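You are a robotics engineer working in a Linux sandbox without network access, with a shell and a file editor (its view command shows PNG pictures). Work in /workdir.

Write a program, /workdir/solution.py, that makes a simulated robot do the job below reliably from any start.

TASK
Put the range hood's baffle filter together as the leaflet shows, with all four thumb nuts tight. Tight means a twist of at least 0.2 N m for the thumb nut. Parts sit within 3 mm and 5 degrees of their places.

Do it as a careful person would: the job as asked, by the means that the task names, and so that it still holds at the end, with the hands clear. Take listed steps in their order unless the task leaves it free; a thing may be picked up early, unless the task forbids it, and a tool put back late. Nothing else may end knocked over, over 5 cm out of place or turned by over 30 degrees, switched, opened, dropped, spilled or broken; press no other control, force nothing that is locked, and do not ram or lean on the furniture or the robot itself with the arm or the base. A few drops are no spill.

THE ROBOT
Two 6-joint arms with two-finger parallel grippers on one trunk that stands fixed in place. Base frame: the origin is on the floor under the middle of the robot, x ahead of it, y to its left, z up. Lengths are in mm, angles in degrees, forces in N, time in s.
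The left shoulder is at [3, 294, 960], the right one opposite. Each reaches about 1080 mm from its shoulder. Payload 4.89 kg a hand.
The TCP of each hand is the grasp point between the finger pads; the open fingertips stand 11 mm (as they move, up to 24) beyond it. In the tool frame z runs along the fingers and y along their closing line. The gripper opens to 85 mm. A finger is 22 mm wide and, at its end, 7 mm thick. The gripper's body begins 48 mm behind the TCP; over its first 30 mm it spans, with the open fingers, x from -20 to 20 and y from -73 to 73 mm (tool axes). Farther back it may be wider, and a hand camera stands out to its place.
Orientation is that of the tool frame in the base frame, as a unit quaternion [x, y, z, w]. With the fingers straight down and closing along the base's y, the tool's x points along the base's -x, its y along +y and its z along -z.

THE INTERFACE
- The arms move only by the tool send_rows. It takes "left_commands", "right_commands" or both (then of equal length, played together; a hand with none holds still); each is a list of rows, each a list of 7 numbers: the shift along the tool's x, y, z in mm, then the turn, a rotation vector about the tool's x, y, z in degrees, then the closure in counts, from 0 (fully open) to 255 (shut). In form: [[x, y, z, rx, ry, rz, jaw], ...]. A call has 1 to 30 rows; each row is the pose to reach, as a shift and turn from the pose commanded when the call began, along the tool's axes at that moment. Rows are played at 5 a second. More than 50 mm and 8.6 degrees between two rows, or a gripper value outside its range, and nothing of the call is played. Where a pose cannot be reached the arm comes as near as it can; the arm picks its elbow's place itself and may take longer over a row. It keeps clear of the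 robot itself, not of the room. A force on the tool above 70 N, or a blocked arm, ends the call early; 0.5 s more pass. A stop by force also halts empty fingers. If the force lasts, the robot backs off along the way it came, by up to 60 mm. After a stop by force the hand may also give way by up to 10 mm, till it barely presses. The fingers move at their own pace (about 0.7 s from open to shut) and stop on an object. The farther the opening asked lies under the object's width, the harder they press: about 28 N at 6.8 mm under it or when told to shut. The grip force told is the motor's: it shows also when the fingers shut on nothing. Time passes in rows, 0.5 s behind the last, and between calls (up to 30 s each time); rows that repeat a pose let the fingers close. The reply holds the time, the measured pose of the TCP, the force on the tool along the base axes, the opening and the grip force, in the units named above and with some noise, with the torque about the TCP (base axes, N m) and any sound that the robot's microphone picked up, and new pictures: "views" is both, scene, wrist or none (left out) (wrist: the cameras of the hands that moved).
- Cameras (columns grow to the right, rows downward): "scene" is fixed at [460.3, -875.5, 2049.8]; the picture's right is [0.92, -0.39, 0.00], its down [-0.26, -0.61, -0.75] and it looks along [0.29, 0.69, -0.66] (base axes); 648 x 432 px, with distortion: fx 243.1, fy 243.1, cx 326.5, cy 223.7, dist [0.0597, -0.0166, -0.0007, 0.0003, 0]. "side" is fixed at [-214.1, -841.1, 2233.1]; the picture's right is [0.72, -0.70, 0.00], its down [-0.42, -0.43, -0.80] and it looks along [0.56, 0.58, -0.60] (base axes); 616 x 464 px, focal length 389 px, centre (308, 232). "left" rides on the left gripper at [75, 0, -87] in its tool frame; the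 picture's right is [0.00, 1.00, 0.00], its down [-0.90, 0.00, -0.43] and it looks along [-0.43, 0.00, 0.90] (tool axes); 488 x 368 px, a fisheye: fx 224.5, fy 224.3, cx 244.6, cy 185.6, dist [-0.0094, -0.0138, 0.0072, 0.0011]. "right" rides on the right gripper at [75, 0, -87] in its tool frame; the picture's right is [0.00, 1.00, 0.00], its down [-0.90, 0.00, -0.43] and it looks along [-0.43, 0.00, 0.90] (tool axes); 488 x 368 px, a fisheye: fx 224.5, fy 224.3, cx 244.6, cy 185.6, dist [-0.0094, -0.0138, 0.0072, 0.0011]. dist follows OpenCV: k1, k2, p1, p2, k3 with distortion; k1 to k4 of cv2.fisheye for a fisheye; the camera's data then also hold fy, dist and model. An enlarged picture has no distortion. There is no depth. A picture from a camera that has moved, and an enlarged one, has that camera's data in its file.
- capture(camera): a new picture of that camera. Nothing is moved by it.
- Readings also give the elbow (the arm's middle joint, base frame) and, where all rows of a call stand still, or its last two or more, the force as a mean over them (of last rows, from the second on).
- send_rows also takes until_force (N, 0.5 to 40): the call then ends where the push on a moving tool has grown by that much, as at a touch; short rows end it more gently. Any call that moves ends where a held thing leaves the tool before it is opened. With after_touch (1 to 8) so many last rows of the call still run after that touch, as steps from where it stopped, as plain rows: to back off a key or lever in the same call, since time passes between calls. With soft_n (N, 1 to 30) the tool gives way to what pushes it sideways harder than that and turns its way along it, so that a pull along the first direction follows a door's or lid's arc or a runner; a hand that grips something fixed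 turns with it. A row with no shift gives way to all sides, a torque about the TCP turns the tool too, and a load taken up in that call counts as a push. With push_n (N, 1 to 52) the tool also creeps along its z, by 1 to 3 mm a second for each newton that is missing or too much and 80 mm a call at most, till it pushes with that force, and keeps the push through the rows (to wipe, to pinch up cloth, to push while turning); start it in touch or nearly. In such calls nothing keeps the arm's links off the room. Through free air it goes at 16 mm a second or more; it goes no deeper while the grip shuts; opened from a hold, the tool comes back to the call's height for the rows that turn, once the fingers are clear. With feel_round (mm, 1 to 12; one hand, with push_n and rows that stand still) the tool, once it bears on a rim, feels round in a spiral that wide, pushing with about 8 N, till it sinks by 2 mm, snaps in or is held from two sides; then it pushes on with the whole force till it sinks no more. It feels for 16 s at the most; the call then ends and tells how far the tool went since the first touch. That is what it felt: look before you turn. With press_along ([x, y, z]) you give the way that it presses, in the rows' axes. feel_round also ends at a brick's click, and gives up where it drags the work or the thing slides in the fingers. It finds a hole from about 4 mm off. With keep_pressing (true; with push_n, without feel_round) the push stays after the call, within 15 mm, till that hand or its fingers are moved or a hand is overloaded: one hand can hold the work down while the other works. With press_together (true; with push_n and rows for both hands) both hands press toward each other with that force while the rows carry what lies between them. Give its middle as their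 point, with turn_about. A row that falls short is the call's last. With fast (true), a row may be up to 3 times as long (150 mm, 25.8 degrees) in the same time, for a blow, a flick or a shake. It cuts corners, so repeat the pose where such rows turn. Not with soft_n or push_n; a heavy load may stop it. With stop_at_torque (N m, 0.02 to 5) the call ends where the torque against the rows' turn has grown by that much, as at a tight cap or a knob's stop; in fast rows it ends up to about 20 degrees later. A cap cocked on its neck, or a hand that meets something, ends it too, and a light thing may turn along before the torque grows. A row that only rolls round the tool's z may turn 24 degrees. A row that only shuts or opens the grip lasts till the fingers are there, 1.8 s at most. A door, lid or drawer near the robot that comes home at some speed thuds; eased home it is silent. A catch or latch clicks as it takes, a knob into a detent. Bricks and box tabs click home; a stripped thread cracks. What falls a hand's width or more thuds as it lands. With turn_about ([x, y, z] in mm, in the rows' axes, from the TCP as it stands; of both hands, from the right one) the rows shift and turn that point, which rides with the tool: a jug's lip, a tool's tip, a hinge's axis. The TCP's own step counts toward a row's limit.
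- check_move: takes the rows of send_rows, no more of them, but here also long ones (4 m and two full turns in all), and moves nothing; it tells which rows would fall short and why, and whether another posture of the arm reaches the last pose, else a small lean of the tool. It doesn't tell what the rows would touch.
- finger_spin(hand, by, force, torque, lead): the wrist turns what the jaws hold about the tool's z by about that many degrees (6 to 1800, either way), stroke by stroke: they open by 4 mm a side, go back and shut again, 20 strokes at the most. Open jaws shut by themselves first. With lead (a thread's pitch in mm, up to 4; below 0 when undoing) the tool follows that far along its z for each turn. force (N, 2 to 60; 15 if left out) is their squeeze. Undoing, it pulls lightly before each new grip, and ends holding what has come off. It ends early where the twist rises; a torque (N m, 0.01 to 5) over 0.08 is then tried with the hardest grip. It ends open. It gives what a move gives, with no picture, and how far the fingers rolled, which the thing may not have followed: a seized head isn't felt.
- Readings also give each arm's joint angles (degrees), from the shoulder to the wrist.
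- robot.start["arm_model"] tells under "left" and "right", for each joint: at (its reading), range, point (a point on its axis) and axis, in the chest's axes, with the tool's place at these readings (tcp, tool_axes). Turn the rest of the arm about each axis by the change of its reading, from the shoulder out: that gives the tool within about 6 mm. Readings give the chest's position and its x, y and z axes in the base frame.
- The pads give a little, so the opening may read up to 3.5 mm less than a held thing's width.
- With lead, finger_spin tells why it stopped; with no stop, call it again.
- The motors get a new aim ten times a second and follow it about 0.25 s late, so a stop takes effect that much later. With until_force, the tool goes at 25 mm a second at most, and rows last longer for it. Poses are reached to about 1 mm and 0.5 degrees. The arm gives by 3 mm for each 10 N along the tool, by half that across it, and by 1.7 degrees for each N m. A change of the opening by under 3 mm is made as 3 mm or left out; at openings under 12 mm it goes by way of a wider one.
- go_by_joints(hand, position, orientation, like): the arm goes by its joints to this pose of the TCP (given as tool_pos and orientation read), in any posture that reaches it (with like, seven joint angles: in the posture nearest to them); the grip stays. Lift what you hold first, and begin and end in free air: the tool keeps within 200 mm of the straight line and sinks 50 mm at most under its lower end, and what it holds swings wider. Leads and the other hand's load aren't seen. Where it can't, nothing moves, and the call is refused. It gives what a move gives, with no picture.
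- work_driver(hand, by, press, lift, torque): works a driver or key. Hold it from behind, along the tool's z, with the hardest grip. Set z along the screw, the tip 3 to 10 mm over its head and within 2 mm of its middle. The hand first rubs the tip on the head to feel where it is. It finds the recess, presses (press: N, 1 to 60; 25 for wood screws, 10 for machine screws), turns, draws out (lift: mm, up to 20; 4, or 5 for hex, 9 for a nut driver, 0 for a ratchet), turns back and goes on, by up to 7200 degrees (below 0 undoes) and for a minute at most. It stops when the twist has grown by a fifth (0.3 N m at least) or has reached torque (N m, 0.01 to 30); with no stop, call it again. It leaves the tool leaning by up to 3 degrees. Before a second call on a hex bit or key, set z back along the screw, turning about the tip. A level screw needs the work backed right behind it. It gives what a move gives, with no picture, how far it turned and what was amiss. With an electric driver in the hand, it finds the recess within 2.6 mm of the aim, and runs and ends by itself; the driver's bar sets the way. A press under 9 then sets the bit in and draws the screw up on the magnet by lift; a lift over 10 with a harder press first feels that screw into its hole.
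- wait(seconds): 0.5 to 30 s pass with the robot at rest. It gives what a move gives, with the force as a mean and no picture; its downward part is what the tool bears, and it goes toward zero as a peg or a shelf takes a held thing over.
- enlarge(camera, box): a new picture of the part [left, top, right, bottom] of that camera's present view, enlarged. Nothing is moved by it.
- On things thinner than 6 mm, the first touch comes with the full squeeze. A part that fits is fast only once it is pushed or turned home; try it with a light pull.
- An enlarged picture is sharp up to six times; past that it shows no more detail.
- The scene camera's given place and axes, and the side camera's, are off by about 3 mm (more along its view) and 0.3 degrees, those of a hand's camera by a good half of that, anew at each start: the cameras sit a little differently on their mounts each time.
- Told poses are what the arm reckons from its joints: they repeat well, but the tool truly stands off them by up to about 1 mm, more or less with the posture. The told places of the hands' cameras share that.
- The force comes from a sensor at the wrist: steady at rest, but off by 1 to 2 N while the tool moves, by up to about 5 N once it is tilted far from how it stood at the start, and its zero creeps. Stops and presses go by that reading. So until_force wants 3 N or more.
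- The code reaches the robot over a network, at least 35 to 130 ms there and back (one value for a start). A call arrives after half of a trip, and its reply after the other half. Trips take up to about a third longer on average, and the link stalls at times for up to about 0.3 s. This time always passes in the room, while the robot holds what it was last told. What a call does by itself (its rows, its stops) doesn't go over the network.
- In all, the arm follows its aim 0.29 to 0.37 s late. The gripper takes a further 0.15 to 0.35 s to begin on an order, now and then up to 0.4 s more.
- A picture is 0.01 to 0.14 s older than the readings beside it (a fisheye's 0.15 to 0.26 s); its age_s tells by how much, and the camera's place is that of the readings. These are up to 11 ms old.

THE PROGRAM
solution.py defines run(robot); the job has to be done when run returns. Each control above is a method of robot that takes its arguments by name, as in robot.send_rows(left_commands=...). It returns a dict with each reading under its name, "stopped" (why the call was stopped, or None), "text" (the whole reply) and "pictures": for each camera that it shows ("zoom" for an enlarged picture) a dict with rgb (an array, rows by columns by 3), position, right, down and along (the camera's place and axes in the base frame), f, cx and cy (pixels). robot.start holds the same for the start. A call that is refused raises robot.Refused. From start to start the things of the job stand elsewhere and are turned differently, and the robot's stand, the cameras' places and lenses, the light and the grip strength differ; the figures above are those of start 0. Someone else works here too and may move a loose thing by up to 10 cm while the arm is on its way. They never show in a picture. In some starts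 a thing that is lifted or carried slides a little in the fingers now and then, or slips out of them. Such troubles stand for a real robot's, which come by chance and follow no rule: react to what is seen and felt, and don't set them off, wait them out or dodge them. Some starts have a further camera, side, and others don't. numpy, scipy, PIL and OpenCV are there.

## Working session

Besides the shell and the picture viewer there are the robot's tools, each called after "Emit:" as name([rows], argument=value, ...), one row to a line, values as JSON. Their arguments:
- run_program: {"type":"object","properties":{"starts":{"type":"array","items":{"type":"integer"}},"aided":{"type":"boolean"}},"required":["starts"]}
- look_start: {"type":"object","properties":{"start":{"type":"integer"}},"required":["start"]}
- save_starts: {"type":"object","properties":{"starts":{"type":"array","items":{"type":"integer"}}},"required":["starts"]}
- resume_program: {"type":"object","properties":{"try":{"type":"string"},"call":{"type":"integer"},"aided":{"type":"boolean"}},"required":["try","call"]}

Start 0 reads:
clock: 0.0
left_tool_pos: [558.0, 48.7, 1054.4]
left_orientation: [0.001, 1.0, 0.0, 0.001]
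left_contact_force: [0.0, 0.0, 0.0]
left_torque: [0.0, 0.0, 0.0]
left_gripper_width: 85.0
left_gripper_force: 0.2
left_joint angles: [24.2, 16.5, 0.0, 84.0, 100.5, 90.0, 24.1]
left_elbow: [166.9, 364.0, 1368.1]
right_tool_pos: [512.8, -463.5, 1030.0]
right_orientation: [0.001, 1.0, 0.001, 0.0]
right_contact_force: [0.0, 0.0, 0.0]
right_torque: [0.0, 0.0, 0.0]
right_gripper_width: 85.0
right_gripper_force: 0.2
right_joint angles: [-22.6, -5.6, 0.0, 112.0, 106.4, 90.0, -22.6]
right_elbow: [25.0, -398.0, 1383.0]
chest position: [-0.1, 0.1, 960.0]
chest axes: [[1.0, 0.0, 0.0], [0.0, 1.0, 0.0], [0.0, 0.0, 1.0]]
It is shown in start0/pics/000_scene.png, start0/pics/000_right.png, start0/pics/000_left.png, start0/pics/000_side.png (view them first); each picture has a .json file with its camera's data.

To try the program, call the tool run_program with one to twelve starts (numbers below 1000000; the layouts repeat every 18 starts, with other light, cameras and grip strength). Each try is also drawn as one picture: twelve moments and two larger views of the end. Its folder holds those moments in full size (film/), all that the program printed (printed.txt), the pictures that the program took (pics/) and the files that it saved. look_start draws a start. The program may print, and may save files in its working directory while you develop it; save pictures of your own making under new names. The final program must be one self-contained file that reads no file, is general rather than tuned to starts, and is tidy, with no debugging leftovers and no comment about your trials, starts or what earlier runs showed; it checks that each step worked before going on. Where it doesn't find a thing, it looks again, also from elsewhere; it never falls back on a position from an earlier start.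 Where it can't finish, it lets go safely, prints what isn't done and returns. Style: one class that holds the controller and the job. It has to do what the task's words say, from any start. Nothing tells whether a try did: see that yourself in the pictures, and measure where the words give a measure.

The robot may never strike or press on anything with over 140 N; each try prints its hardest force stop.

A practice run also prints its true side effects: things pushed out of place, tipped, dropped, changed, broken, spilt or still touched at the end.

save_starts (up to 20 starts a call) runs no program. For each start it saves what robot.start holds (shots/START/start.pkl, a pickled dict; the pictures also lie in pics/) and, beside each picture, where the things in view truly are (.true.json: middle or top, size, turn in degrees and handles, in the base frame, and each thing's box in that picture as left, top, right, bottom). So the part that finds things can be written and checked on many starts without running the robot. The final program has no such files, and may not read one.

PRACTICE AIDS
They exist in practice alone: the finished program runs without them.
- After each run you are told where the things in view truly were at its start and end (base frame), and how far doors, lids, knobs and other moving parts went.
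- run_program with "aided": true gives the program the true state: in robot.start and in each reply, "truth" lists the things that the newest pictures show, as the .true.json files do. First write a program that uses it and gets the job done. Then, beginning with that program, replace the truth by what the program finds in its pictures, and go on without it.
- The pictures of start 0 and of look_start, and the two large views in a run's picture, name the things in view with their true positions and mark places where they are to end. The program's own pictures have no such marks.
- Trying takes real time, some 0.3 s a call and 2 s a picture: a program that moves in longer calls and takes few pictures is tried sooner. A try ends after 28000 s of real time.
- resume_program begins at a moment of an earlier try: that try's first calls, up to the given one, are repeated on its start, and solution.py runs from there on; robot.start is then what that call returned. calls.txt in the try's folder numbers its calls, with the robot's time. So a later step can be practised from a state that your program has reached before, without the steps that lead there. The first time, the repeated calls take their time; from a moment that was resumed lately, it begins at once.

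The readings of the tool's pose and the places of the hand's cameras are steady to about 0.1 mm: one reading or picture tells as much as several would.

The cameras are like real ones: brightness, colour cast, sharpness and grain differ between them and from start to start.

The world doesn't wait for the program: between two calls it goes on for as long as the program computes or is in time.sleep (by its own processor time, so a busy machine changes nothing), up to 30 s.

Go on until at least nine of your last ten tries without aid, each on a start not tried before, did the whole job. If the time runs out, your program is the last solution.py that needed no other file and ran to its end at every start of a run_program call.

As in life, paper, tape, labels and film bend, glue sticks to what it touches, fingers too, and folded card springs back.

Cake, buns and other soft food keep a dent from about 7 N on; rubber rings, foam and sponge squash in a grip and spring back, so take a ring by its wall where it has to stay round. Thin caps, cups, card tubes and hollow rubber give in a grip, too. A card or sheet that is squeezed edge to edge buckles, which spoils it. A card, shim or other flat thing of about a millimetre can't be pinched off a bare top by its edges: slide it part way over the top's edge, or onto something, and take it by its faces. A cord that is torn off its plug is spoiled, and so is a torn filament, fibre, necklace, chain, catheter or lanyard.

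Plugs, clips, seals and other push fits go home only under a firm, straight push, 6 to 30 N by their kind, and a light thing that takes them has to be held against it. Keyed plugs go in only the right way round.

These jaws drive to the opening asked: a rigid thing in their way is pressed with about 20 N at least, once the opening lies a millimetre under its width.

```bash
cd /workdir; ls -laR . | head -50; cat start0/pics/*.json; nproc; free -g; python3 -c "import cv2, scipy, numpy; print(cv2.__version__, scipy.__version__, numpy.__version__)"
```

```text
.:
total 16
drwxr-xr-x  4 agent agent 4096 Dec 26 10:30 .
drwxr-xr-x 22 root  root  4096 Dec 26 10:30 ..
drwxr-xr-x  2 agent agent 4096 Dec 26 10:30 pics
drwxr-xr-x  3 agent agent 4096 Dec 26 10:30 start0

./pics:
total 8
drwxr-xr-x 2 agent agent 4096 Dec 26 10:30 .
drwxr-xr-x 4 agent agent 4096 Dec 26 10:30 ..

./start0:
total 12
drwxr-xr-x 3 agent agent 4096 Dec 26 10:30 .
drwxr-xr-x 4 agent agent 4096 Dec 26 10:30 ..
drwxr-xr-x 2 agent agent 4096 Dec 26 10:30 pics

./start0/pics:
total 1452
drwxr-xr-x 2 agent agent   4096 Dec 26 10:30 .
drwxr-xr-x 3 agent agent   4096 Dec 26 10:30 ..
-rw-r--r-- 1 agent agent    271 Jan  1  1970 000_left.json
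-rw-r--r-- 1 agent agent 269286 Jan  1  1970 000_left.png
-rw-r--r-- 1 agent agent    273 Jan  1  1970 000_right.json
-rw-r--r-- 1 agent agent 280436 Jan  1  1970 000_right.png
-rw-r--r-- 1 agent agent    276 Jan  1  1970 000_scene.json
-rw-r--r-- 1 agent agent 411168 Jan  1  1970 000_scene.png
-rw-r--r-- 1 agent agent    198 Jan  1  1970 000_side.json
-rw-r--r-- 1 agent agent 494599 Jan  1  1970 000_side.png
{"position": [483.4, 50.3, 1142.3], "right": [0.0012, 1.0, -0.0014], "down": [0.9023, -0.0005, 0.4312], "along": [0.4312, -0.0018, -0.9023], "f": 224.5, "cx": 244.6, "cy": 185.6, "fy": 224.3, "dist": [-0.0094, -0.0138, 0.0072, 0.0011], "model": "fisheye", "age_s": 0.215}{"position": [437.9, -463.2, 1117.2], "right": [0.0004, 1.0, -0.0003], "down": [0.9032, -0.0003, 0.4292], "along": [0.4292, -0.0005, -0.9032], "f": 224.5, "cx": 244.6, "cy": 185.6, "fy": 224.3, "dist": [-0.0094, -0.0138, 0.0072, 0.0011], "model": "fisheye", "age_s": 0.255}{"position": [460.3, -875.5, 2049.8], "right": [0.9214, -0.3886, 0.0], "down": [-0.2571, -0.6098, -0.7497], "along": [0.2913, 0.6908, -0.6618], "f": 243.1, "cx": 326.5, "cy": 223.7, "fy": 243.1, "dist": [0.0597, -0.0166, -0.0007, 0.0003, 0], "model": "radial", "age_s": 0.081}{"position": [-214.1, -841.1, 2233.1], "right": [0.7168, -0.6973, 0.0], "down": [-0.4157, -0.4274, -0.8028], "along": [0.5598, 0.5754, -0.5962], "f": 388.6, "cx": 308.0, "cy": 232.0, "age_s": 0.072}2
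               total        used        free      shared  buff/cache   available
Mem:               3           0           3           0           0           3
Swap:              0           0           0
4.12.0 1.16.1 2.3.5
```

View /workdir/start0/pics/000_scene.png

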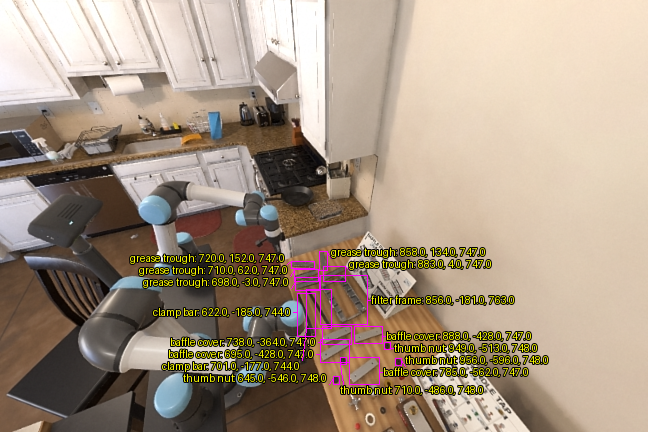

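View /workdir/start0/pics/000_right.png

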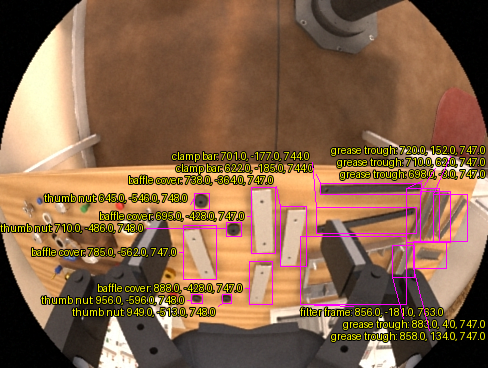

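View /workdir/start0/pics/000_left.png

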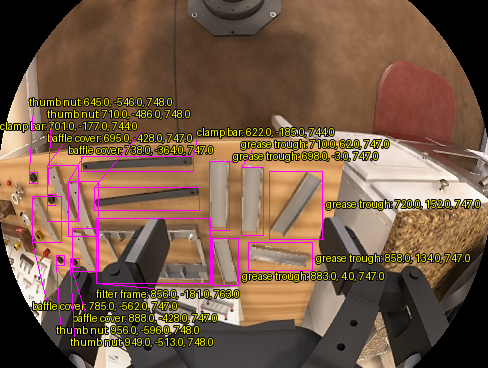

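View /workdir/start0/pics/000_side.png

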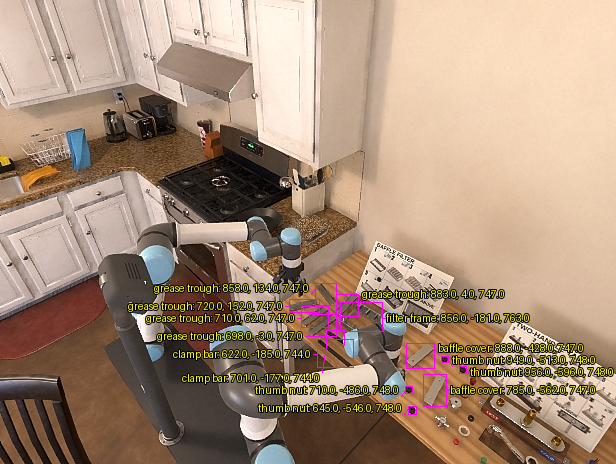

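Emit:
save_starts(starts=[0,1,2,3,4,5,6,7,8,9,10,11,12,13,14,15,16,17])

```text
shots/0: start.pkl, pics/000_scene.true.json, pics/000_right.true.json, pics/000_left.true.json, pics/000_side.true.json
shots/1: start.pkl, pics/000_scene.true.json, pics/000_right.true.json, pics/000_left.true.json, pics/000_side.true.json
shots/2: start.pkl, pics/000_scene.true.json, pics/000_right.true.json, pics/000_left.true.json, pics/000_side.true.json
shots/3: start.pkl, pics/000_scene.true.json, pics/000_right.true.json, pics/000_left.true.json, pics/000_side.true.json
shots/4: start.pkl, pics/000_scene.true.json, pics/000_right.true.json, pics/000_left.true.json, pics/000_side.true.json
shots/5: start.pkl, pics/000_scene.true.json, pics/000_right.true.json, pics/000_left.true.json, pics/000_side.true.json
shots/6: start.pkl, pics/000_scene.true.json, pics/000_right.true.json, pics/000_left.true.json, pics/000_side.true.json
shots/7: start.pkl, pics/000_scene.true.json, pics/000_right.true.json, pics/000_left.true.json, pics/000_side.true.json
shots/8: start.pkl, pics/000_scene.true.json, pics/000_right.true.json, pics/000_left.true.json, pics/000_side.true.json
shots/9: start.pkl, pics/000_scene.true.json, pics/000_right.true.json, pics/000_left.true.json, pics/000_side.true.json
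shots/10: start.pkl, pics/000_scene.true.json, pics/000_right.true.json, pics/000_left.true.json, pics/000_side.true.json
shots/11: start.pkl, pics/000_scene.true.json, pics/000_right.true.json, pics/000_left.true.json, pics/000_side.true.json
shots/12: start.pkl, pics/000_scene.true.json, pics/000_right.true.json, pics/000_left.true.json, pics/000_side.true.json
shots/13: start.pkl, pics/000_scene.true.json, pics/000_right.true.json, pics/000_left.true.json, pics/000_side.true.json
shots/14: start.pkl, pics/000_scene.true.json, pics/000_right.true.json, pics/000_left.true.json, pics/000_side.true.json
shots/15: start.pkl, pics/000_scene.true.json, pics/000_right.true.json, pics/000_left.true.json, pics/000_side.true.json
shots/16: start.pkl, pics/000_scene.true.json, pics/000_right.true.json, pics/000_left.true.json, pics/000_side.true.json
shots/17: start.pkl, pics/000_scene.true.json, pics/000_right.true.json, pics/000_left.true.json, pics/000_side.true.json
```

```bash
cd /workdir; ls -R shots/0 shots/1; cat shots/0/pics/000_scene.true.json; echo; python3 -c "
import pickle
d=pickle.load(open('shots/0/start.pkl','rb'))
for k,v in d.items():
    if k=='pictures':
        for c,p in v.items(): print(c,{a:(b if a!='rgb' else b.shape) for a,b in p.items()})
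    else: print(k,v)
"
```

```text
shots/0:
pics
start.pkl

shots/0/pics:
000_left.json
000_left.png
000_left.true.json
000_right.json
000_right.png
000_right.true.json
000_scene.json
000_scene.png
000_scene.true.json
000_side.json
000_side.png
000_side.true.json

shots/1:
pics
start.pkl

shots/1/pics:
000_left.json
000_left.png
000_left.true.json
000_right.json
000_right.png
000_right.true.json
000_scene.json
000_scene.png
000_scene.true.json
000_side.json
000_side.png
000_side.true.json
{"time_s": 0.0, "things": [{"name": "filter frame", "centre": [856.0, -181.0, 763.0], "size": [268.0, 160.0, 46.0], "yaw": 95.0, "tilt": 0, "foot_top_z": [740.0, 786.0], "box": [320, 275, 367, 324]}, {"name": "grease trough", "centre": [698.0, -3.0, 747.0], "size": [36.0, 150.0, 15.0], "yaw": -93.0, "tilt": 0, "foot_top_z": [740.0, 755.0], "box": [295, 277, 319, 290]}, {"name": "grease trough", "centre": [710.0, 62.0, 747.0], "size": [36.0, 150.0, 15.0], "yaw": -92.0, "tilt": 0, "foot_top_z": [740.0, 755.0], "box": [294, 269, 318, 281]}, {"name": "grease trough", "centre": [720.0, 152.0, 747.0], "size": [36.0, 150.0, 15.0], "yaw": -116.0, "tilt": 0, "foot_top_z": [740.0, 755.0], "box": [291, 261, 314, 268]}, {"name": "grease trough", "centre": [883.0, 4.0, 747.0], "size": [36.0, 150.0, 15.0], "yaw": -82.0, "tilt": 0, "foot_top_z": [740.0, 755.0], "box": [323, 266, 345, 281]}, {"name": "grease trough", "centre": [858.0, 134.0, 747.0], "size": [36.0, 150.0, 15.0], "yaw": 165.0, "tilt": 0, "foot_top_z": [740.0, 755.0], "box": [319, 251, 327, 270]}, {"name": "baffle cover", "centre": [738.0, -364.0, 747.0], "size": [36.0, 150.0, 15.0], "yaw": -91.0, "tilt": 0, "foot_top_z": [740.0, 755.0], "box": [322, 326, 351, 344]}, {"name": "baffle cover", "centre": [695.0, -428.0, 747.0], "size": [36.0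, 150.0, 15.0], "yaw": -85.0, "tilt": 0, "foot_top_z": [740.0, 755.0], "box": [320, 339, 349, 362]}, {"name": "baffle cover", "centre": [785.0, -562.0, 747.0], "size": [36.0, 150.0, 15.0], "yaw": -81.0, "tilt": 0, "foot_top_z": [740.0, 755.0], "box": [349, 357, 379, 384]}, {"name": "baffle cover", "centre": [888.0, -428.0, 747.0], "size": [36.0, 150.0, 15.0], "yaw": -95.0, "tilt": 0, "foot_top_z": [740.0, 755.0], "box": [354, 326, 382, 343]}, {"name": "clamp bar", "centre": [622.0, -185.0, 744.0], "size": [268.0, 16.0, 9.0], "yaw": -89.0, "tilt": 0, "foot_top_z": [740.0, 749.0], "box": [297, 293, 315, 336]}, {"name": "clamp bar", "centre": [701.0, -177.0, 744.0], "size": [268.0, 16.0, 9.0], "yaw": -83.0, "tilt": 0, "foot_top_z": [740.0, 749.0], "box": [306, 289, 331, 328]}, {"name": "thumb nut", "centre": [710.0, -486.0, 748.0], "size": [27.0, 27.0, 15.0], "yaw": 149.0, "tilt": 0, "foot_top_z": [740.0, 755.0], "box": [340, 357, 346, 364]}, {"name": "thumb nut", "centre": [645.0, -546.0, 748.0], "size": [27.0, 27.0, 15.0], "yaw": -91.0, "tilt": 0, "foot_top_z": [740.0, 755.0], "box": [333, 376, 339, 384]}, {"name": "thumb nut", "centre": [956.0, -596.0, 748.0], "size": [27.0, 27.0, 15.0], "yaw": 23.0, "tilt": 0, "foot_top_z": [740.0, 755.0], "box": [395, 358, 401, 365]}, {"name": "thumb nut", "centre": [949.0, -513.0, 748.0], "size": [27.0, 27.0, 15.0], "yaw": -76.0, "tilt": 0, "foot_top_z": [740.0, 755.0], "box": [384, 342, 390, 349]}]}
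stopped None
text clock: 0.0
left_tool_pos: [558.0, 48.7, 1054.4]
left_orientation: [0.001, 1.0, 0.0, 0.001]
left_contact_force: [0.0, 0.0, 0.0]
left_torque: [0.0, 0.0, 0.0]
left_gripper_width: 85.0
left_gripper_force: 0.2
left_joint angles: [24.2, 16.5, 0.0, 84.0, 100.5, 90.0, 24.1]
left_elbow: [166.9, 364.0, 1368.1]
right_tool_pos: [512.8, -463.5, 1030.0]
right_orientation: [0.001, 1.0, 0.001, 0.0]
right_contact_force: [0.0, 0.0, 0.0]
right_torque: [0.0, 0.0, 0.0]
right_gripper_width: 85.0
right_gripper_force: 0.2
right_joint angles: [-22.6, -5.6, 0.0, 112.0, 106.4, 90.0, -22.6]
right_elbow: [25.0, -398.0, 1383.0]
chest position: [-0.1, 0.1, 960.0]
chest axes: [[1.0, 0.0, 0.0], [0.0, 1.0, 0.0], [0.0, 0.0, 1.0]]
clock 0.0
left_tool_pos [558.0, 48.7, 1054.4]
left_orientation [0.001, 1.0, 0.0, 0.001]
left_contact_force [0.0, 0.0, 0.0]
left_torque [0.0, 0.0, 0.0]
left_gripper_width 85.0
left_gripper_force 0.2
left_joint angles [24.2, 16.5, 0.0, 84.0, 100.5, 90.0, 24.1]
left_elbow [166.9, 364.0, 1368.1]
right_tool_pos [512.8, -463.5, 1030.0]
right_orientation [0.001, 1.0, 0.001, 0.0]
right_contact_force [0.0, 0.0, 0.0]
right_torque [0.0, 0.0, 0.0]
right_gripper_width 85.0
right_gripper_force 0.2
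right_joint angles [-22.6, -5.6, 0.0, 112.0, 106.4, 90.0, -22.6]
right_elbow [25.0, -398.0, 1383.0]
chest position [-0.1, 0.1, 960.0]
chest axes [[1.0, 0.0, 0.0], [0.0, 1.0, 0.0], [0.0, 0.0, 1.0]]
scene {'position': array([ 460.3, -875.5, 2049.8]), 'right': array([ 0.9214, -0.3886,  0.    ]), 'down': array([-0.2571, -0.6098, -0.7497]), 'along': array([ 0.2913,  0.6908, -0.6618]), 'f': 243.1, 'cx': 326.5, 'cy': 223.7, 'fy': 243.1, 'dist': array([ 0.0597, -0.0166, -0.0007,  0.0003,  0.    ]), 'model': 'radial', 'age_s': 0.081, 'rgb': (432, 648, 3)}
right {'position': array([ 437.9, -463.2, 1117.2]), 'right': array([ 4.e-04,  1.e+00, -3.e-04]), 'down': array([ 9.032e-01, -3.000e-04,  4.292e-01]), 'along': array([ 4.292e-01, -5.000e-04, -9.032e-01]), 'f': 224.5, 'cx': 244.6, 'cy': 185.6, 'fy': 224.3, 'dist': array([-0.0094, -0.0138,  0.0072,  0.0011]), 'model': 'fisheye', 'age_s': 0.255, 'rgb': (368, 488, 3)}
left {'position': array([ 483.4,   50.3, 1142.3]), 'right': array([ 0.0012,  1.    , -0.0014]), 'down': array([ 9.023e-01, -5.000e-04,  4.312e-01]), 'along': array([ 0.4312, -0.0018, -0.9023]), 'f': 224.5, 'cx': 244.6, 'cy': 185.6, 'fy': 224.3, 'dist': array([-0.0094, -0.0138,  0.0072,  0.0011]), 'model': 'fisheye', 'age_s': 0.215, 'rgb': (368, 488, 3)}
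side {'position': array([-214.1, -841.1, 2233.1]), 'right': array([ 0.7168, -0.6973,  0.    ]), 'down': array([-0.4157, -0.4274, -0.8028]), 'along': array([ 0.5598,  0.5754, -0.5962]), 'f': 388.6, 'cx': 308.0, 'cy': 232.0, 'age_s': 0.072, 'rgb': (464, 616, 3)}
arm_model {'left': {'at': [24.24, 16.5, 0.0, 83.98, 100.53, 90.02, 24.12], 'range': [[-170.0, 170.0], [-95.0, 112.0], [0.0, 0.0], [2.0, 164.0], [-66.0, 273.0], [-170.0, 170.0], [-175.0, 175.0]], 'point': [[60.0, 420.0, 0.0], [3.3, 294.2, 0.0], [3.3, 294.2, 0.0], [167.2, 364.1, 407.5], [518.7, 205.8, 336.2], [466.5, 90.0, 336.2], [557.8, 48.9, 236.3]], 'axis': [[0.0, 0.0, -1.0], [0.4106, 0.9118, 0.0], [0.0, 0.0, 0.0], [0.4106, 0.9118, 0.0], [-0.4106, -0.9118, 0.0], [0.9118, -0.4106, 0.001], [-0.001, 0.0001, 1.0]], 'slides': [False, False, False, False, False, False, False], 'tcp': [557.9, 48.9, 94.3], 'tool_axes': [[-1.0, 0.0021, -0.001], [0.0021, 1.0, -0.0001], [0.001, -0.0001, -1.0]]}, 'right': {'at': [-22.63, -5.55, 0.0, 111.98, 106.37, 89.97, -22.56], 'range': [[-170.0, 170.0], [-95.0, 112.0], [0.0, 0.0], [2.0, 164.0], [-66.0, 273.0], [-170.0, 170.0], [-175.0, 175.0]], 'point': [[60.0, -420.0, 0.0], [113.1, -292.6, 0.0], [113.1, -292.6, 0.0], [24.7, -397.7, 423.0], [371.8, -542.4, 312.1], [420.6, -425.2, 312.1], [512.8, -463.6, 212.0]], 'axis': [[0.0, 0.0, 1.0], [0.3848, 0.923, 0.0], [0.0, 0.0, 0.0], [0.3848, 0.923, 0.0], [-0.3848, -0.923, 0.0], [-0.923, 0.3848, 0.0011], [-0.0009, 0.0009, -1.0]], 'slides': [False, False, False, False, False, False, False], 'tcp': [512.7, -463.5, 70.0], 'tool_axes': [[-1.0, 0.0013, 0.0009], [0.0013, 1.0, 0.0009], [-0.0009, 0.0009, -1.0]]}}
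```

```bash
cd /workdir; mkdir -p v; cat > tr.py <<'E'
import json,pickle,glob
for s in range(18):
    d=pickle.load(open(f'shots/{s}/start.pkl','rb'))
    print('START',s,d['left_tool_pos'],d['right_tool_pos'],d['chest position'],d['chest axes'][0],list(d['pictures']), d['left_joint angles'],d['right_joint angles'], d['left_orientation'],d['right_orientation'])
    T={}
    for f in glob.glob(f'shots/{s}/pics/*.true.json'):
        for t in json.load(open(f))['things']:
            T[(t['name'],tuple(t['centre']))]=t
    by={}
    for (n,c),t in T.items(): by.setdefault(n,[]).append(t)
    for n in by: print('  ',n,by[n][0]['size'],by[n][0]['foot_top_z'],[(int(t['centre'][0]),int(t['centre'][1]),int(t['yaw']))+((t['tilt'],) if t['tilt'] else ()) for t in by[n]])
E
python3 tr.py
```

```text
START 0 [558.0, 48.7, 1054.4] [512.8, -463.5, 1030.0] [-0.1, 0.1, 960.0] [1.0, 0.0, 0.0] ['scene', 'right', 'left', 'side'] [24.2, 16.5, 0.0, 84.0, 100.5, 90.0, 24.1] [-22.6, -5.6, 0.0, 112.0, 106.4, 90.0, -22.6] [0.001, 1.0, 0.0, 0.001] [0.001, 1.0, 0.001, 0.0]
   filter frame [268.0, 160.0, 46.0] [740.0, 786.0] [(856, -181, 95)]
   grease trough [36.0, 150.0, 15.0] [740.0, 755.0] [(698, -3, -93), (710, 62, -92), (720, 152, -116), (883, 4, -82), (858, 134, 165)]
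   baffle cover [36.0, 150.0, 15.0] [740.0, 755.0] [(738, -364, -91), (695, -428, -85), (785, -562, -81), (888, -428, -95)]
   clamp bar [268.0, 16.0, 9.0] [740.0, 749.0] [(622, -185, -89), (701, -177, -83)]
   thumb nut [27.0, 27.0, 15.0] [740.0, 755.0] [(710, -486, 149), (645, -546, -91), (956, -596, 23), (949, -513, -76)]
START 1 [558.3, -50.5, 1043.3] [513.6, -616.3, 984.4] [-0.1, -0.1, 959.9] [1.0, 0.0, 0.0] ['scene', 'right', 'left', 'side'] [32.1, 25.7, 0.0, 72.7, 98.4, 90.0, 32.1] [-39.1, 2.3, 0.0, 111.6, 113.9, 90.0, -39.2] [0.0, 1.0, 0.0, 0.0] [-0.001, 1.0, 0.0, 0.001]
   filter frame [268.0, 160.0, 46.0] [740.0, 786.0] [(812, -198, -91)]
   grease trough [36.0, 150.0, 15.0] [740.0, 755.0] [(735, 6, -91), (714, 101, -101), (677, 180, -84), (906, 176, -75), (905, 82, -95)]
   baffle cover [36.0, 150.0, 15.0] [740.0, 755.0] [(694, -386, -88), (753, -477, -115), (908, -382, -82), (920, -593, 91)]
   clamp bar [268.0, 16.0, 9.0] [740.0, 749.0] [(606, -98, 88), (693, -183, -90)]
   thumb nut [27.0, 27.0, 15.0] [740.0, 755.0] [(713, -560, -18), (649, -296, -14), (1047, -470, 70), (641, -575, -21)]
START 2 [560.3, 6.8, 1050.5] [450.4, -441.3, 994.3] [0.0, 0.1, 960.0] [1.0, -0.0002, 0.0] ['scene', 'right', 'left', 'side'] [27.6, 20.4, 0.0, 79.2, 99.7, 90.0, 27.6] [-23.2, -13.6, 0.0, 124.0, 110.4, 90.0, -23.2] [0.0, 1.0, 0.0, 0.0] [0.0, 1.0, 0.0, 0.0]
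   filter frame [268.0, 160.0, 46.0] [740.0, 786.0] [(886, -241, -95)]
   grease trough [36.0, 150.0, 15.0] [740.0, 755.0] [(773, -62, -88), (750, 40, -107), (858, 139, 90), (941, -25, -92), (1008, 59, 91)]
   baffle cover [36.0, 150.0, 15.0] [740.0, 755.0] [(760, -425, -91), (743, -509, -88), (962, -423, -89), (885, -564, -172)]
   clamp bar [268.0, 16.0, 9.0] [740.0, 749.0] [(699, -251, -96), (747, -247, -90)]
   thumb nut [27.0, 27.0, 15.0] [740.0, 755.0] [(997, -628, 80), (706, -620, -163), (717, -570, -101), (810, -566, -171)]
START 3 [559.4, 35.9, 1023.6] [534.5, -414.1, 1073.4] [-0.0, 0.2, 959.9] [1.0, 0.0, 0.0] ['scene', 'right', 'left', 'side'] [25.3, 18.6, 0.0, 85.7, 104.3, 90.0, 25.3] [-15.7, -4.1, 0.0, 104.2, 100.0, 90.0, -15.7] [0.0, 1.0, 0.0, -0.001] [0.0, 1.0, 0.0, 0.0]
   filter frame [268.0, 160.0, 46.0] [740.0, 786.0] [(822, -151, -89)]
   grease trough [36.0, 150.0, 15.0] [740.0, 755.0] [(716, 29, -83), (716, 99, -86), (695, 192, -63), (889, 44, -96), (924, 143, -71)]
   baffle cover [36.0, 150.0, 15.0] [740.0, 755.0] [(690, -333, -86), (700, -428, -88), (875, -325, -88), (896, -413, -85)]
   clamp bar [268.0, 16.0, 9.0] [740.0, 749.0] [(633, -152, -100), (708, -147, -91)]
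   thumb nut [27.0, 27.0, 15.0] [740.0, 755.0] [(640, -545, 107), (929, -515, -147), (822, -511, -131), (718, -507, 8)]
START 4 [556.6, 63.8, 1045.7] [608.9, -528.2, 1033.5] [-0.1, 0.0, 960.2] [1.0, -0.0002, 0.0] ['scene', 'right', 'left', 'side'] [23.0, 15.4, 0.0, 86.7, 102.1, 90.0, 22.9] [-25.0, 8.8, 0.0, 96.6, 105.5, 90.0, -25.0] [0.001, 1.0, 0.0, 0.0] [0.0, 1.0, 0.0, 0.0]
   filter frame [268.0, 160.0, 46.0] [740.0, 786.0] [(863, -177, -90)]
   grease trough [36.0, 150.0, 15.0] [740.0, 755.0] [(905, 155, 117), (695, 59, -87), (691, 137, -80), (890, -5, -88), (970, 69, -91)]
   baffle cover [36.0, 150.0, 15.0] [740.0, 755.0] [(716, -374, -95), (708, -456, -84), (886, -381, -88), (909, -459, -84)]
   clamp bar [268.0, 16.0, 9.0] [740.0, 749.0] [(748, -129, -91), (666, -176, 92)]
   thumb nut [27.0, 27.0, 15.0] [740.0, 755.0] [(1050, -478, 41), (933, -586, 132), (802, -577, 117), (634, -518, -150)]
START 5 [555.5, 73.7, 1068.2] [464.5, -460.4, 1055.3] [0.0, -0.2, 960.0] [1.0, -0.0002, 0.0] ['scene', 'right', 'left', 'side'] [22.1, 14.0, 0.0, 85.1, 99.1, 90.0, 22.1] [-24.8, -13.7, 0.0, 114.8, 101.1, 90.1, -25.1] [0.0, 1.0, 0.001, 0.0] [-0.003, 1.0, -0.001, -0.001]
   filter frame [268.0, 160.0, 46.0] [740.0, 786.0] [(847, -175, -89)]
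   grease trough [36.0, 150.0, 15.0] [740.0, 755.0] [(724, -2, -87), (710, 62, -92), (704, 133, -98), (959, 98, -179), (865, 110, 24)]
   baffle cover [36.0, 150.0, 15.0] [740.0, 755.0] [(776, -377, -89), (780, -454, -88), (805, -529, 85), (993, -497, 58)]
   clamp bar [268.0, 16.0, 9.0] [740.0, 749.0] [(620, -198, -90), (692, -204, -100)]
   thumb nut [27.0, 27.0, 15.0] [740.0, 755.0] [(667, -409, 170), (974, -378, -93), (642, -526, -37), (819, -590, 7)]
START 6 [556.4, 64.8, 1068.1] [603.1, -447.4, 1006.2] [0.0, 0.0, 960.1] [1.0, 0.0, 0.0] ['scene', 'right', 'left', 'side'] [22.9, 14.8, 0.0, 84.1, 98.9, 90.0, 22.9] [-17.2, 7.8, 0.0, 101.9, 109.8, 90.0, -17.1] [0.0, 1.0, 0.0, 0.0] [0.0, 1.0, 0.0, 0.0]
   filter frame [268.0, 160.0, 46.0] [740.0, 786.0] [(874, -135, -89)]
   grease trough [36.0, 150.0, 15.0] [740.0, 755.0] [(710, 45, -89), (682, 117, -101), (689, 222, 78), (894, 51, -86), (1017, 149, 83)]
   baffle cover [36.0, 150.0, 15.0] [740.0, 755.0] [(722, -325, -91), (717, -385, -85), (890, -325, -88), (943, -401, -106)]
   clamp bar [268.0, 16.0, 9.0] [740.0, 749.0] [(623, -135, -88), (735, -150, -86)]
   thumb nut [27.0, 27.0, 15.0] [740.0, 755.0] [(700, -448, -10), (628, -527, 112), (819, -446, 129), (605, -354, 23)]
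START 7 [559.0, 38.7, 1082.1] [502.7, -400.1, 1002.9] [-0.0, 0.2, 960.1] [1.0, 0.0, 0.0] ['scene', 'right', 'left', 'side'] [25.0, 16.9, 0.0, 79.3, 96.2, 90.0, 25.0] [-15.0, -6.0, 0.0, 116.6, 110.5, 90.0, -15.0] [0.0, 1.0, 0.0, 0.0] [0.0, 1.0, 0.0, 0.0]
   filter frame [268.0, 160.0, 46.0] [740.0, 786.0] [(849, -189, -85)]
   grease trough [36.0, 150.0, 15.0] [740.0, 755.0] [(719, -6, -89), (747, 75, -93), (698, 175, -87), (915, 20, -85), (928, 139, 155)]
   baffle cover [36.0, 150.0, 15.0] [740.0, 755.0] [(700, -379, -93), (646, -519, 174), (875, -376, -84), (877, -440, -88)]
   clamp bar [268.0, 16.0, 9.0] [740.0, 749.0] [(629, -192, -93), (707, -194, -80)]
   thumb nut [27.0, 27.0, 15.0] [740.0, 755.0] [(954, -567, 80), (844, -523, 21), (924, -494, 129), (723, -478, -101)]
START 8 [557.0, 62.0, 1019.8] [516.2, -452.5, 1071.7] [0.1, -0.0, 960.0] [1.0, 0.0, 0.0] ['scene', 'right', 'left', 'side'] [23.1, 16.4, 0.0, 89.2, 105.7, 90.0, 23.1] [-21.1, -6.6, 0.0, 106.7, 100.2, 90.1, -21.1] [0.0, 1.0, 0.0, 0.0] [0.0, 1.0, -0.001, 0.001]
   filter frame [268.0, 160.0, 46.0] [740.0, 786.0] [(817, -149, -91)]
   grease trough [36.0, 150.0, 15.0] [740.0, 755.0] [(683, 47, -98), (710, 112, -92), (889, 178, 78), (861, 36, -84), (890, 105, -93)]
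   baffle cover [36.0, 150.0, 15.0] [740.0, 755.0] [(719, -322, -89), (748, -426, -100), (915, -333, -94), (974, -418, -103)]
   clamp bar [268.0, 16.0, 9.0] [740.0, 749.0] [(638, -133, -87), (701, -143, -88)]
   thumb nut [27.0, 27.0, 15.0] [740.0, 755.0] [(636, -397, 88), (735, -506, 124), (792, -535, -55), (861, -497, -96)]
START 9 [644.3, 59.6, 1011.8] [475.3, -538.0, 1071.1] [0.1, -0.2, 960.1] [1.0, -0.0002, 0.0] ['scene', 'right', 'left', 'side'] [20.4, 26.7, 0.0, 76.0, 102.7, 89.9, 20.4] [-34.0, -10.3, 0.0, 109.9, 99.6, 89.9, -33.9] [0.0, 1.0, -0.001, 0.0] [0.001, 1.0, 0.0, 0.001]
   filter frame [268.0, 160.0, 46.0] [740.0, 786.0] [(823, -190, 97)]
   grease trough [36.0, 150.0, 15.0] [740.0, 755.0] [(691, -7, -90), (768, 53, -91), (698, 167, 54), (890, -5, -88), (969, 136, 47)]
   baffle cover [36.0, 150.0, 15.0] [740.0, 755.0] [(710, -375, -91), (693, -436, -85), (883, -373, -90), (886, -435, -93)]
   clamp bar [268.0, 16.0, 9.0] [740.0, 749.0] [(616, -182, -88), (695, -207, -93)]
   thumb nut [27.0, 27.0, 15.0] [740.0, 755.0] [(867, -578, 6), (976, -496, -79), (874, -501, 160), (621, -556, 65)]
START 10 [560.4, 12.8, 1058.4] [526.3, -486.9, 1054.1] [0.1, 0.0, 960.0] [1.0, 0.0, 0.0] ['scene', 'right', 'left', 'side'] [27.1, 19.8, 0.0, 79.0, 98.7, 90.0, 27.2] [-24.7, -4.1, 0.0, 107.1, 103.0, 90.0, -24.7] [0.0, 1.0, 0.0, 0.0] [0.0, 1.0, 0.0, 0.0]
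   filter frame [268.0, 160.0, 46.0] [740.0, 786.0] [(817, -190, -89)]
   grease trough [36.0, 150.0, 15.0] [740.0, 755.0] [(716, 0, -96), (712, 74, -88), (660, 180, -41), (890, -5, -88), (894, 97, 66)]
   baffle cover [36.0, 150.0, 15.0] [740.0, 755.0] [(720, -387, -79), (687, -516, -154), (890, -375, -88), (907, -525, -11)]
   clamp bar [268.0, 16.0, 9.0] [740.0, 749.0] [(619, -199, -86), (697, -196, -92)]
   thumb nut [27.0, 27.0, 15.0] [740.0, 755.0] [(831, -547, -171), (839, -604, -162), (992, -500, -36), (1065, -413, 127)]
START 11 [556.4, 63.9, 1032.3] [548.5, -477.9, 1050.1] [-0.1, 0.0, 960.0] [1.0, -0.0002, 0.0] ['scene', 'right', 'left', 'side'] [23.0, 15.8, 0.0, 88.2, 104.0, 90.0, 22.9] [-22.5, -1.0, 0.0, 104.7, 103.7, 90.0, -22.5] [0.0, 1.0, 0.0, 0.0] [0.001, 1.0, 0.0, 0.0]
   filter frame [268.0, 160.0, 46.0] [740.0, 786.0] [(804, -193, -85)]
   grease trough [36.0, 150.0, 15.0] [740.0, 755.0] [(696, -4, -88), (740, 89, -96), (742, 182, -104), (893, -7, -93), (979, 127, 106)]
   baffle cover [36.0, 150.0, 15.0] [740.0, 755.0] [(710, -375, -91), (758, -487, -84), (898, -382, -97), (950, -507, 85)]
   clamp bar [268.0, 16.0, 9.0] [740.0, 749.0] [(654, -194, -92), (601, -232, -93)]
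   thumb nut [27.0, 27.0, 15.0] [740.0, 755.0] [(634, -435, -112), (852, -587, -25), (729, -564, 75), (1069, -565, 76)]
START 12 [602.7, 23.5, 990.0] [561.0, -438.9, 1040.5] [-0.1, 0.1, 960.0] [1.0, 0.0, 0.0] ['scene', 'right', 'left', 'side'] [24.6, 25.5, 0.0, 81.1, 106.6, 90.0, 24.6] [-17.7, 0.6, 0.0, 104.5, 105.2, 90.0, -17.6] [0.0, 1.0, 0.0, 0.0] [0.0, 1.0, 0.0, 0.0]
   filter frame [268.0, 160.0, 46.0] [740.0, 786.0] [(823, -187, -91)]
   grease trough [36.0, 150.0, 15.0] [740.0, 755.0] [(710, -5, -89), (710, 62, -92), (700, 152, -84), (907, -3, -100), (919, 107, 96)]
   baffle cover [36.0, 150.0, 15.0] [740.0, 755.0] [(640, -309, -180), (702, -431, -94), (905, -384, -88), (890, -469, -85)]
   clamp bar [268.0, 16.0, 9.0] [740.0, 749.0] [(609, -60, -92), (698, -187, -88)]
   thumb nut [27.0, 27.0, 15.0] [740.0, 755.0] [(715, -492, -134), (936, -531, -85), (727, -359, -5), (1033, -487, -64)]
START 13 [554.8, 79.5, 1045.6] [513.7, -585.4, 1055.8] [-0.1, -0.1, 960.0] [1.0, -0.0002, 0.0] ['scene', 'right', 'left', 'side'] [21.6, 14.0, 0.0, 88.5, 102.5, 90.0, 21.6] [-36.1, -2.5, 0.0, 105.3, 102.8, 90.1, -36.1] [0.0, 1.0, 0.0, 0.0] [0.0, 1.0, -0.001, 0.0]
   filter frame [268.0, 160.0, 46.0] [740.0, 786.0] [(858, -179, -94)]
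   grease trough [36.0, 150.0, 15.0] [740.0, 755.0] [(710, -5, -89), (889, 32, 69), (700, 199, -80), (916, 189, -106), (737, 116, 89)]
   baffle cover [36.0, 150.0, 15.0] [740.0, 755.0] [(692, -375, -86), (695, -522, -4), (861, -372, -85), (901, -443, -93)]
   clamp bar [268.0, 16.0, 9.0] [740.0, 749.0] [(635, -178, -85), (692, -202, -86)]
   thumb nut [27.0, 27.0, 15.0] [740.0, 755.0] [(637, -506, -177), (883, -518, -149), (817, -563, -127), (943, -594, -114)]
START 14 [560.4, 4.4, 1038.4] [587.5, -518.4, 995.1] [-0.3, 0.1, 959.9] [1.0, -0.0002, 0.0] ['scene', 'right', 'left', 'side'] [27.8, 21.0, 0.0, 80.2, 101.2, 90.0, 27.8] [-25.0, 7.5, 0.0, 104.2, 111.6, 90.0, -25.0] [0.0, 1.0, 0.0, 0.0] [0.0, 1.0, 0.0, 0.0]
   filter frame [268.0, 160.0, 46.0] [740.0, 786.0] [(840, -190, -80)]
   grease trough [36.0, 150.0, 15.0] [740.0, 755.0] [(685, -1, -95), (678, 66, -92), (685, 191, -86), (934, 148, -70), (878, -1, -93)]
   baffle cover [36.0, 150.0, 15.0] [740.0, 755.0] [(689, -379, -92), (709, -486, 137), (897, -376, -91), (961, -456, -67)]
   clamp bar [268.0, 16.0, 9.0] [740.0, 749.0] [(649, -187, -95), (701, -176, -88)]
   thumb nut [27.0, 27.0, 15.0] [740.0, 755.0] [(848, -580, 87), (827, -497, -53), (746, -591, 10), (902, -564, -143)]
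START 15 [558.1, 52.0, 1037.0] [509.4, -470.2, 1021.5] [0.1, -0.0, 960.2] [1.0, 0.0, 0.0] ['scene', 'right', 'left', 'side'] [24.0, 16.8, 0.0, 86.2, 102.9, 90.0, 24.0] [-23.6, -5.7, 0.0, 113.4, 107.8, 90.0, -23.6] [0.0, 1.0, 0.0, 0.0] [0.0, 1.0, 0.0, 0.0]
   filter frame [268.0, 160.0, 46.0] [740.0, 786.0] [(820, -180, -92)]
   grease trough [36.0, 150.0, 15.0] [740.0, 755.0] [(684, -8, -89), (719, 150, -162), (935, 168, 98), (890, -5, -88), (954, 62, -100)]
   baffle cover [36.0, 150.0, 15.0] [740.0, 755.0] [(720, -385, -92), (679, -446, -94), (671, -521, -76), (856, -485, -85)]
   clamp bar [268.0, 16.0, 9.0] [740.0, 749.0] [(632, -198, -86), (694, -203, -90)]
   thumb nut [27.0, 27.0, 15.0] [740.0, 755.0] [(758, -594, -135), (937, -542, -178), (693, -593, 83), (921, -402, 122)]
START 16 [560.1, -25.2, 1060.7] [404.6, -435.3, 1036.1] [-0.0, 0.1, 960.1] [1.0, 0.0, 0.0] ['scene', 'right', 'left', 'side'] [30.1, 23.1, 0.0, 73.9, 97.1, 90.0, 30.1] [-25.5, -23.3, 0.0, 123.9, 100.7, 89.9, -25.3] [0.0, 1.0, 0.0, 0.0] [0.002, 1.0, 0.001, 0.001]
   filter frame [268.0, 160.0, 46.0] [740.0, 786.0] [(820, -194, -99)]
   grease trough [36.0, 150.0, 15.0] [740.0, 755.0] [(686, -7, -93), (719, 55, -91), (782, 169, 54), (895, -5, -88), (901, 71, -90)]
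   baffle cover [36.0, 150.0, 15.0] [740.0, 755.0] [(700, -394, -94), (762, -498, -93), (962, -384, -93), (682, -588, 86)]
   clamp bar [268.0, 16.0, 9.0] [740.0, 749.0] [(628, -200, -93), (685, -191, -92)]
   thumb nut [27.0, 27.0, 15.0] [740.0, 755.0] [(946, -595, -95), (996, -444, 105), (895, -526, -41), (655, -479, -175)]
START 17 [554.8, 79.0, 1010.5] [516.0, -575.4, 1044.5] [0.1, -0.1, 960.2] [1.0, -0.0002, 0.0] ['scene', 'right', 'left', 'side'] [21.7, 15.3, 0.0, 92.1, 107.4, 89.9, 21.7] [-35.0, -2.3, 0.0, 106.9, 104.6, 90.0, -34.9] [0.0, 1.0, 0.0, -0.001] [0.001, 1.0, 0.0, 0.001]
   filter frame [268.0, 160.0, 46.0] [740.0, 786.0] [(825, -193, -88)]
   grease trough [36.0, 150.0, 15.0] [740.0, 755.0] [(715, -14, -89), (714, 63, -91), (741, 170, 124), (904, 17, -95), (929, 116, 76)]
   baffle cover [36.0, 150.0, 15.0] [740.0, 755.0] [(618, -264, 173), (684, -466, 14), (861, -412, 76), (996, -520, 118)]
   clamp bar [268.0, 16.0, 9.0] [740.0, 749.0] [(602, -26, 93), (679, -186, -87)]
   thumb nut [27.0, 27.0, 15.0] [740.0, 755.0] [(705, -587, -82), (790, -587, 115), (773, -508, -3), (881, -484, -56)]
```

```bash
cd /workdir; python3 -c "
import pickle,cv2,numpy as np
for cam in ['scene','right','left']:
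  ims=[]
  for s in range(18):
    d=pickle.load(open(f'shots/{s}/start.pkl','rb'))
    ims.append(cv2.resize(d['pictures'][cam]['rgb'],(488,368))[...,::-1])
  cv2.imwrite(f'v/all_{cam}.png',np.vstack([np.hstack(ims[i*4:i*4+4]) for i in range(4)]))
"
```

```text
(no output)
```

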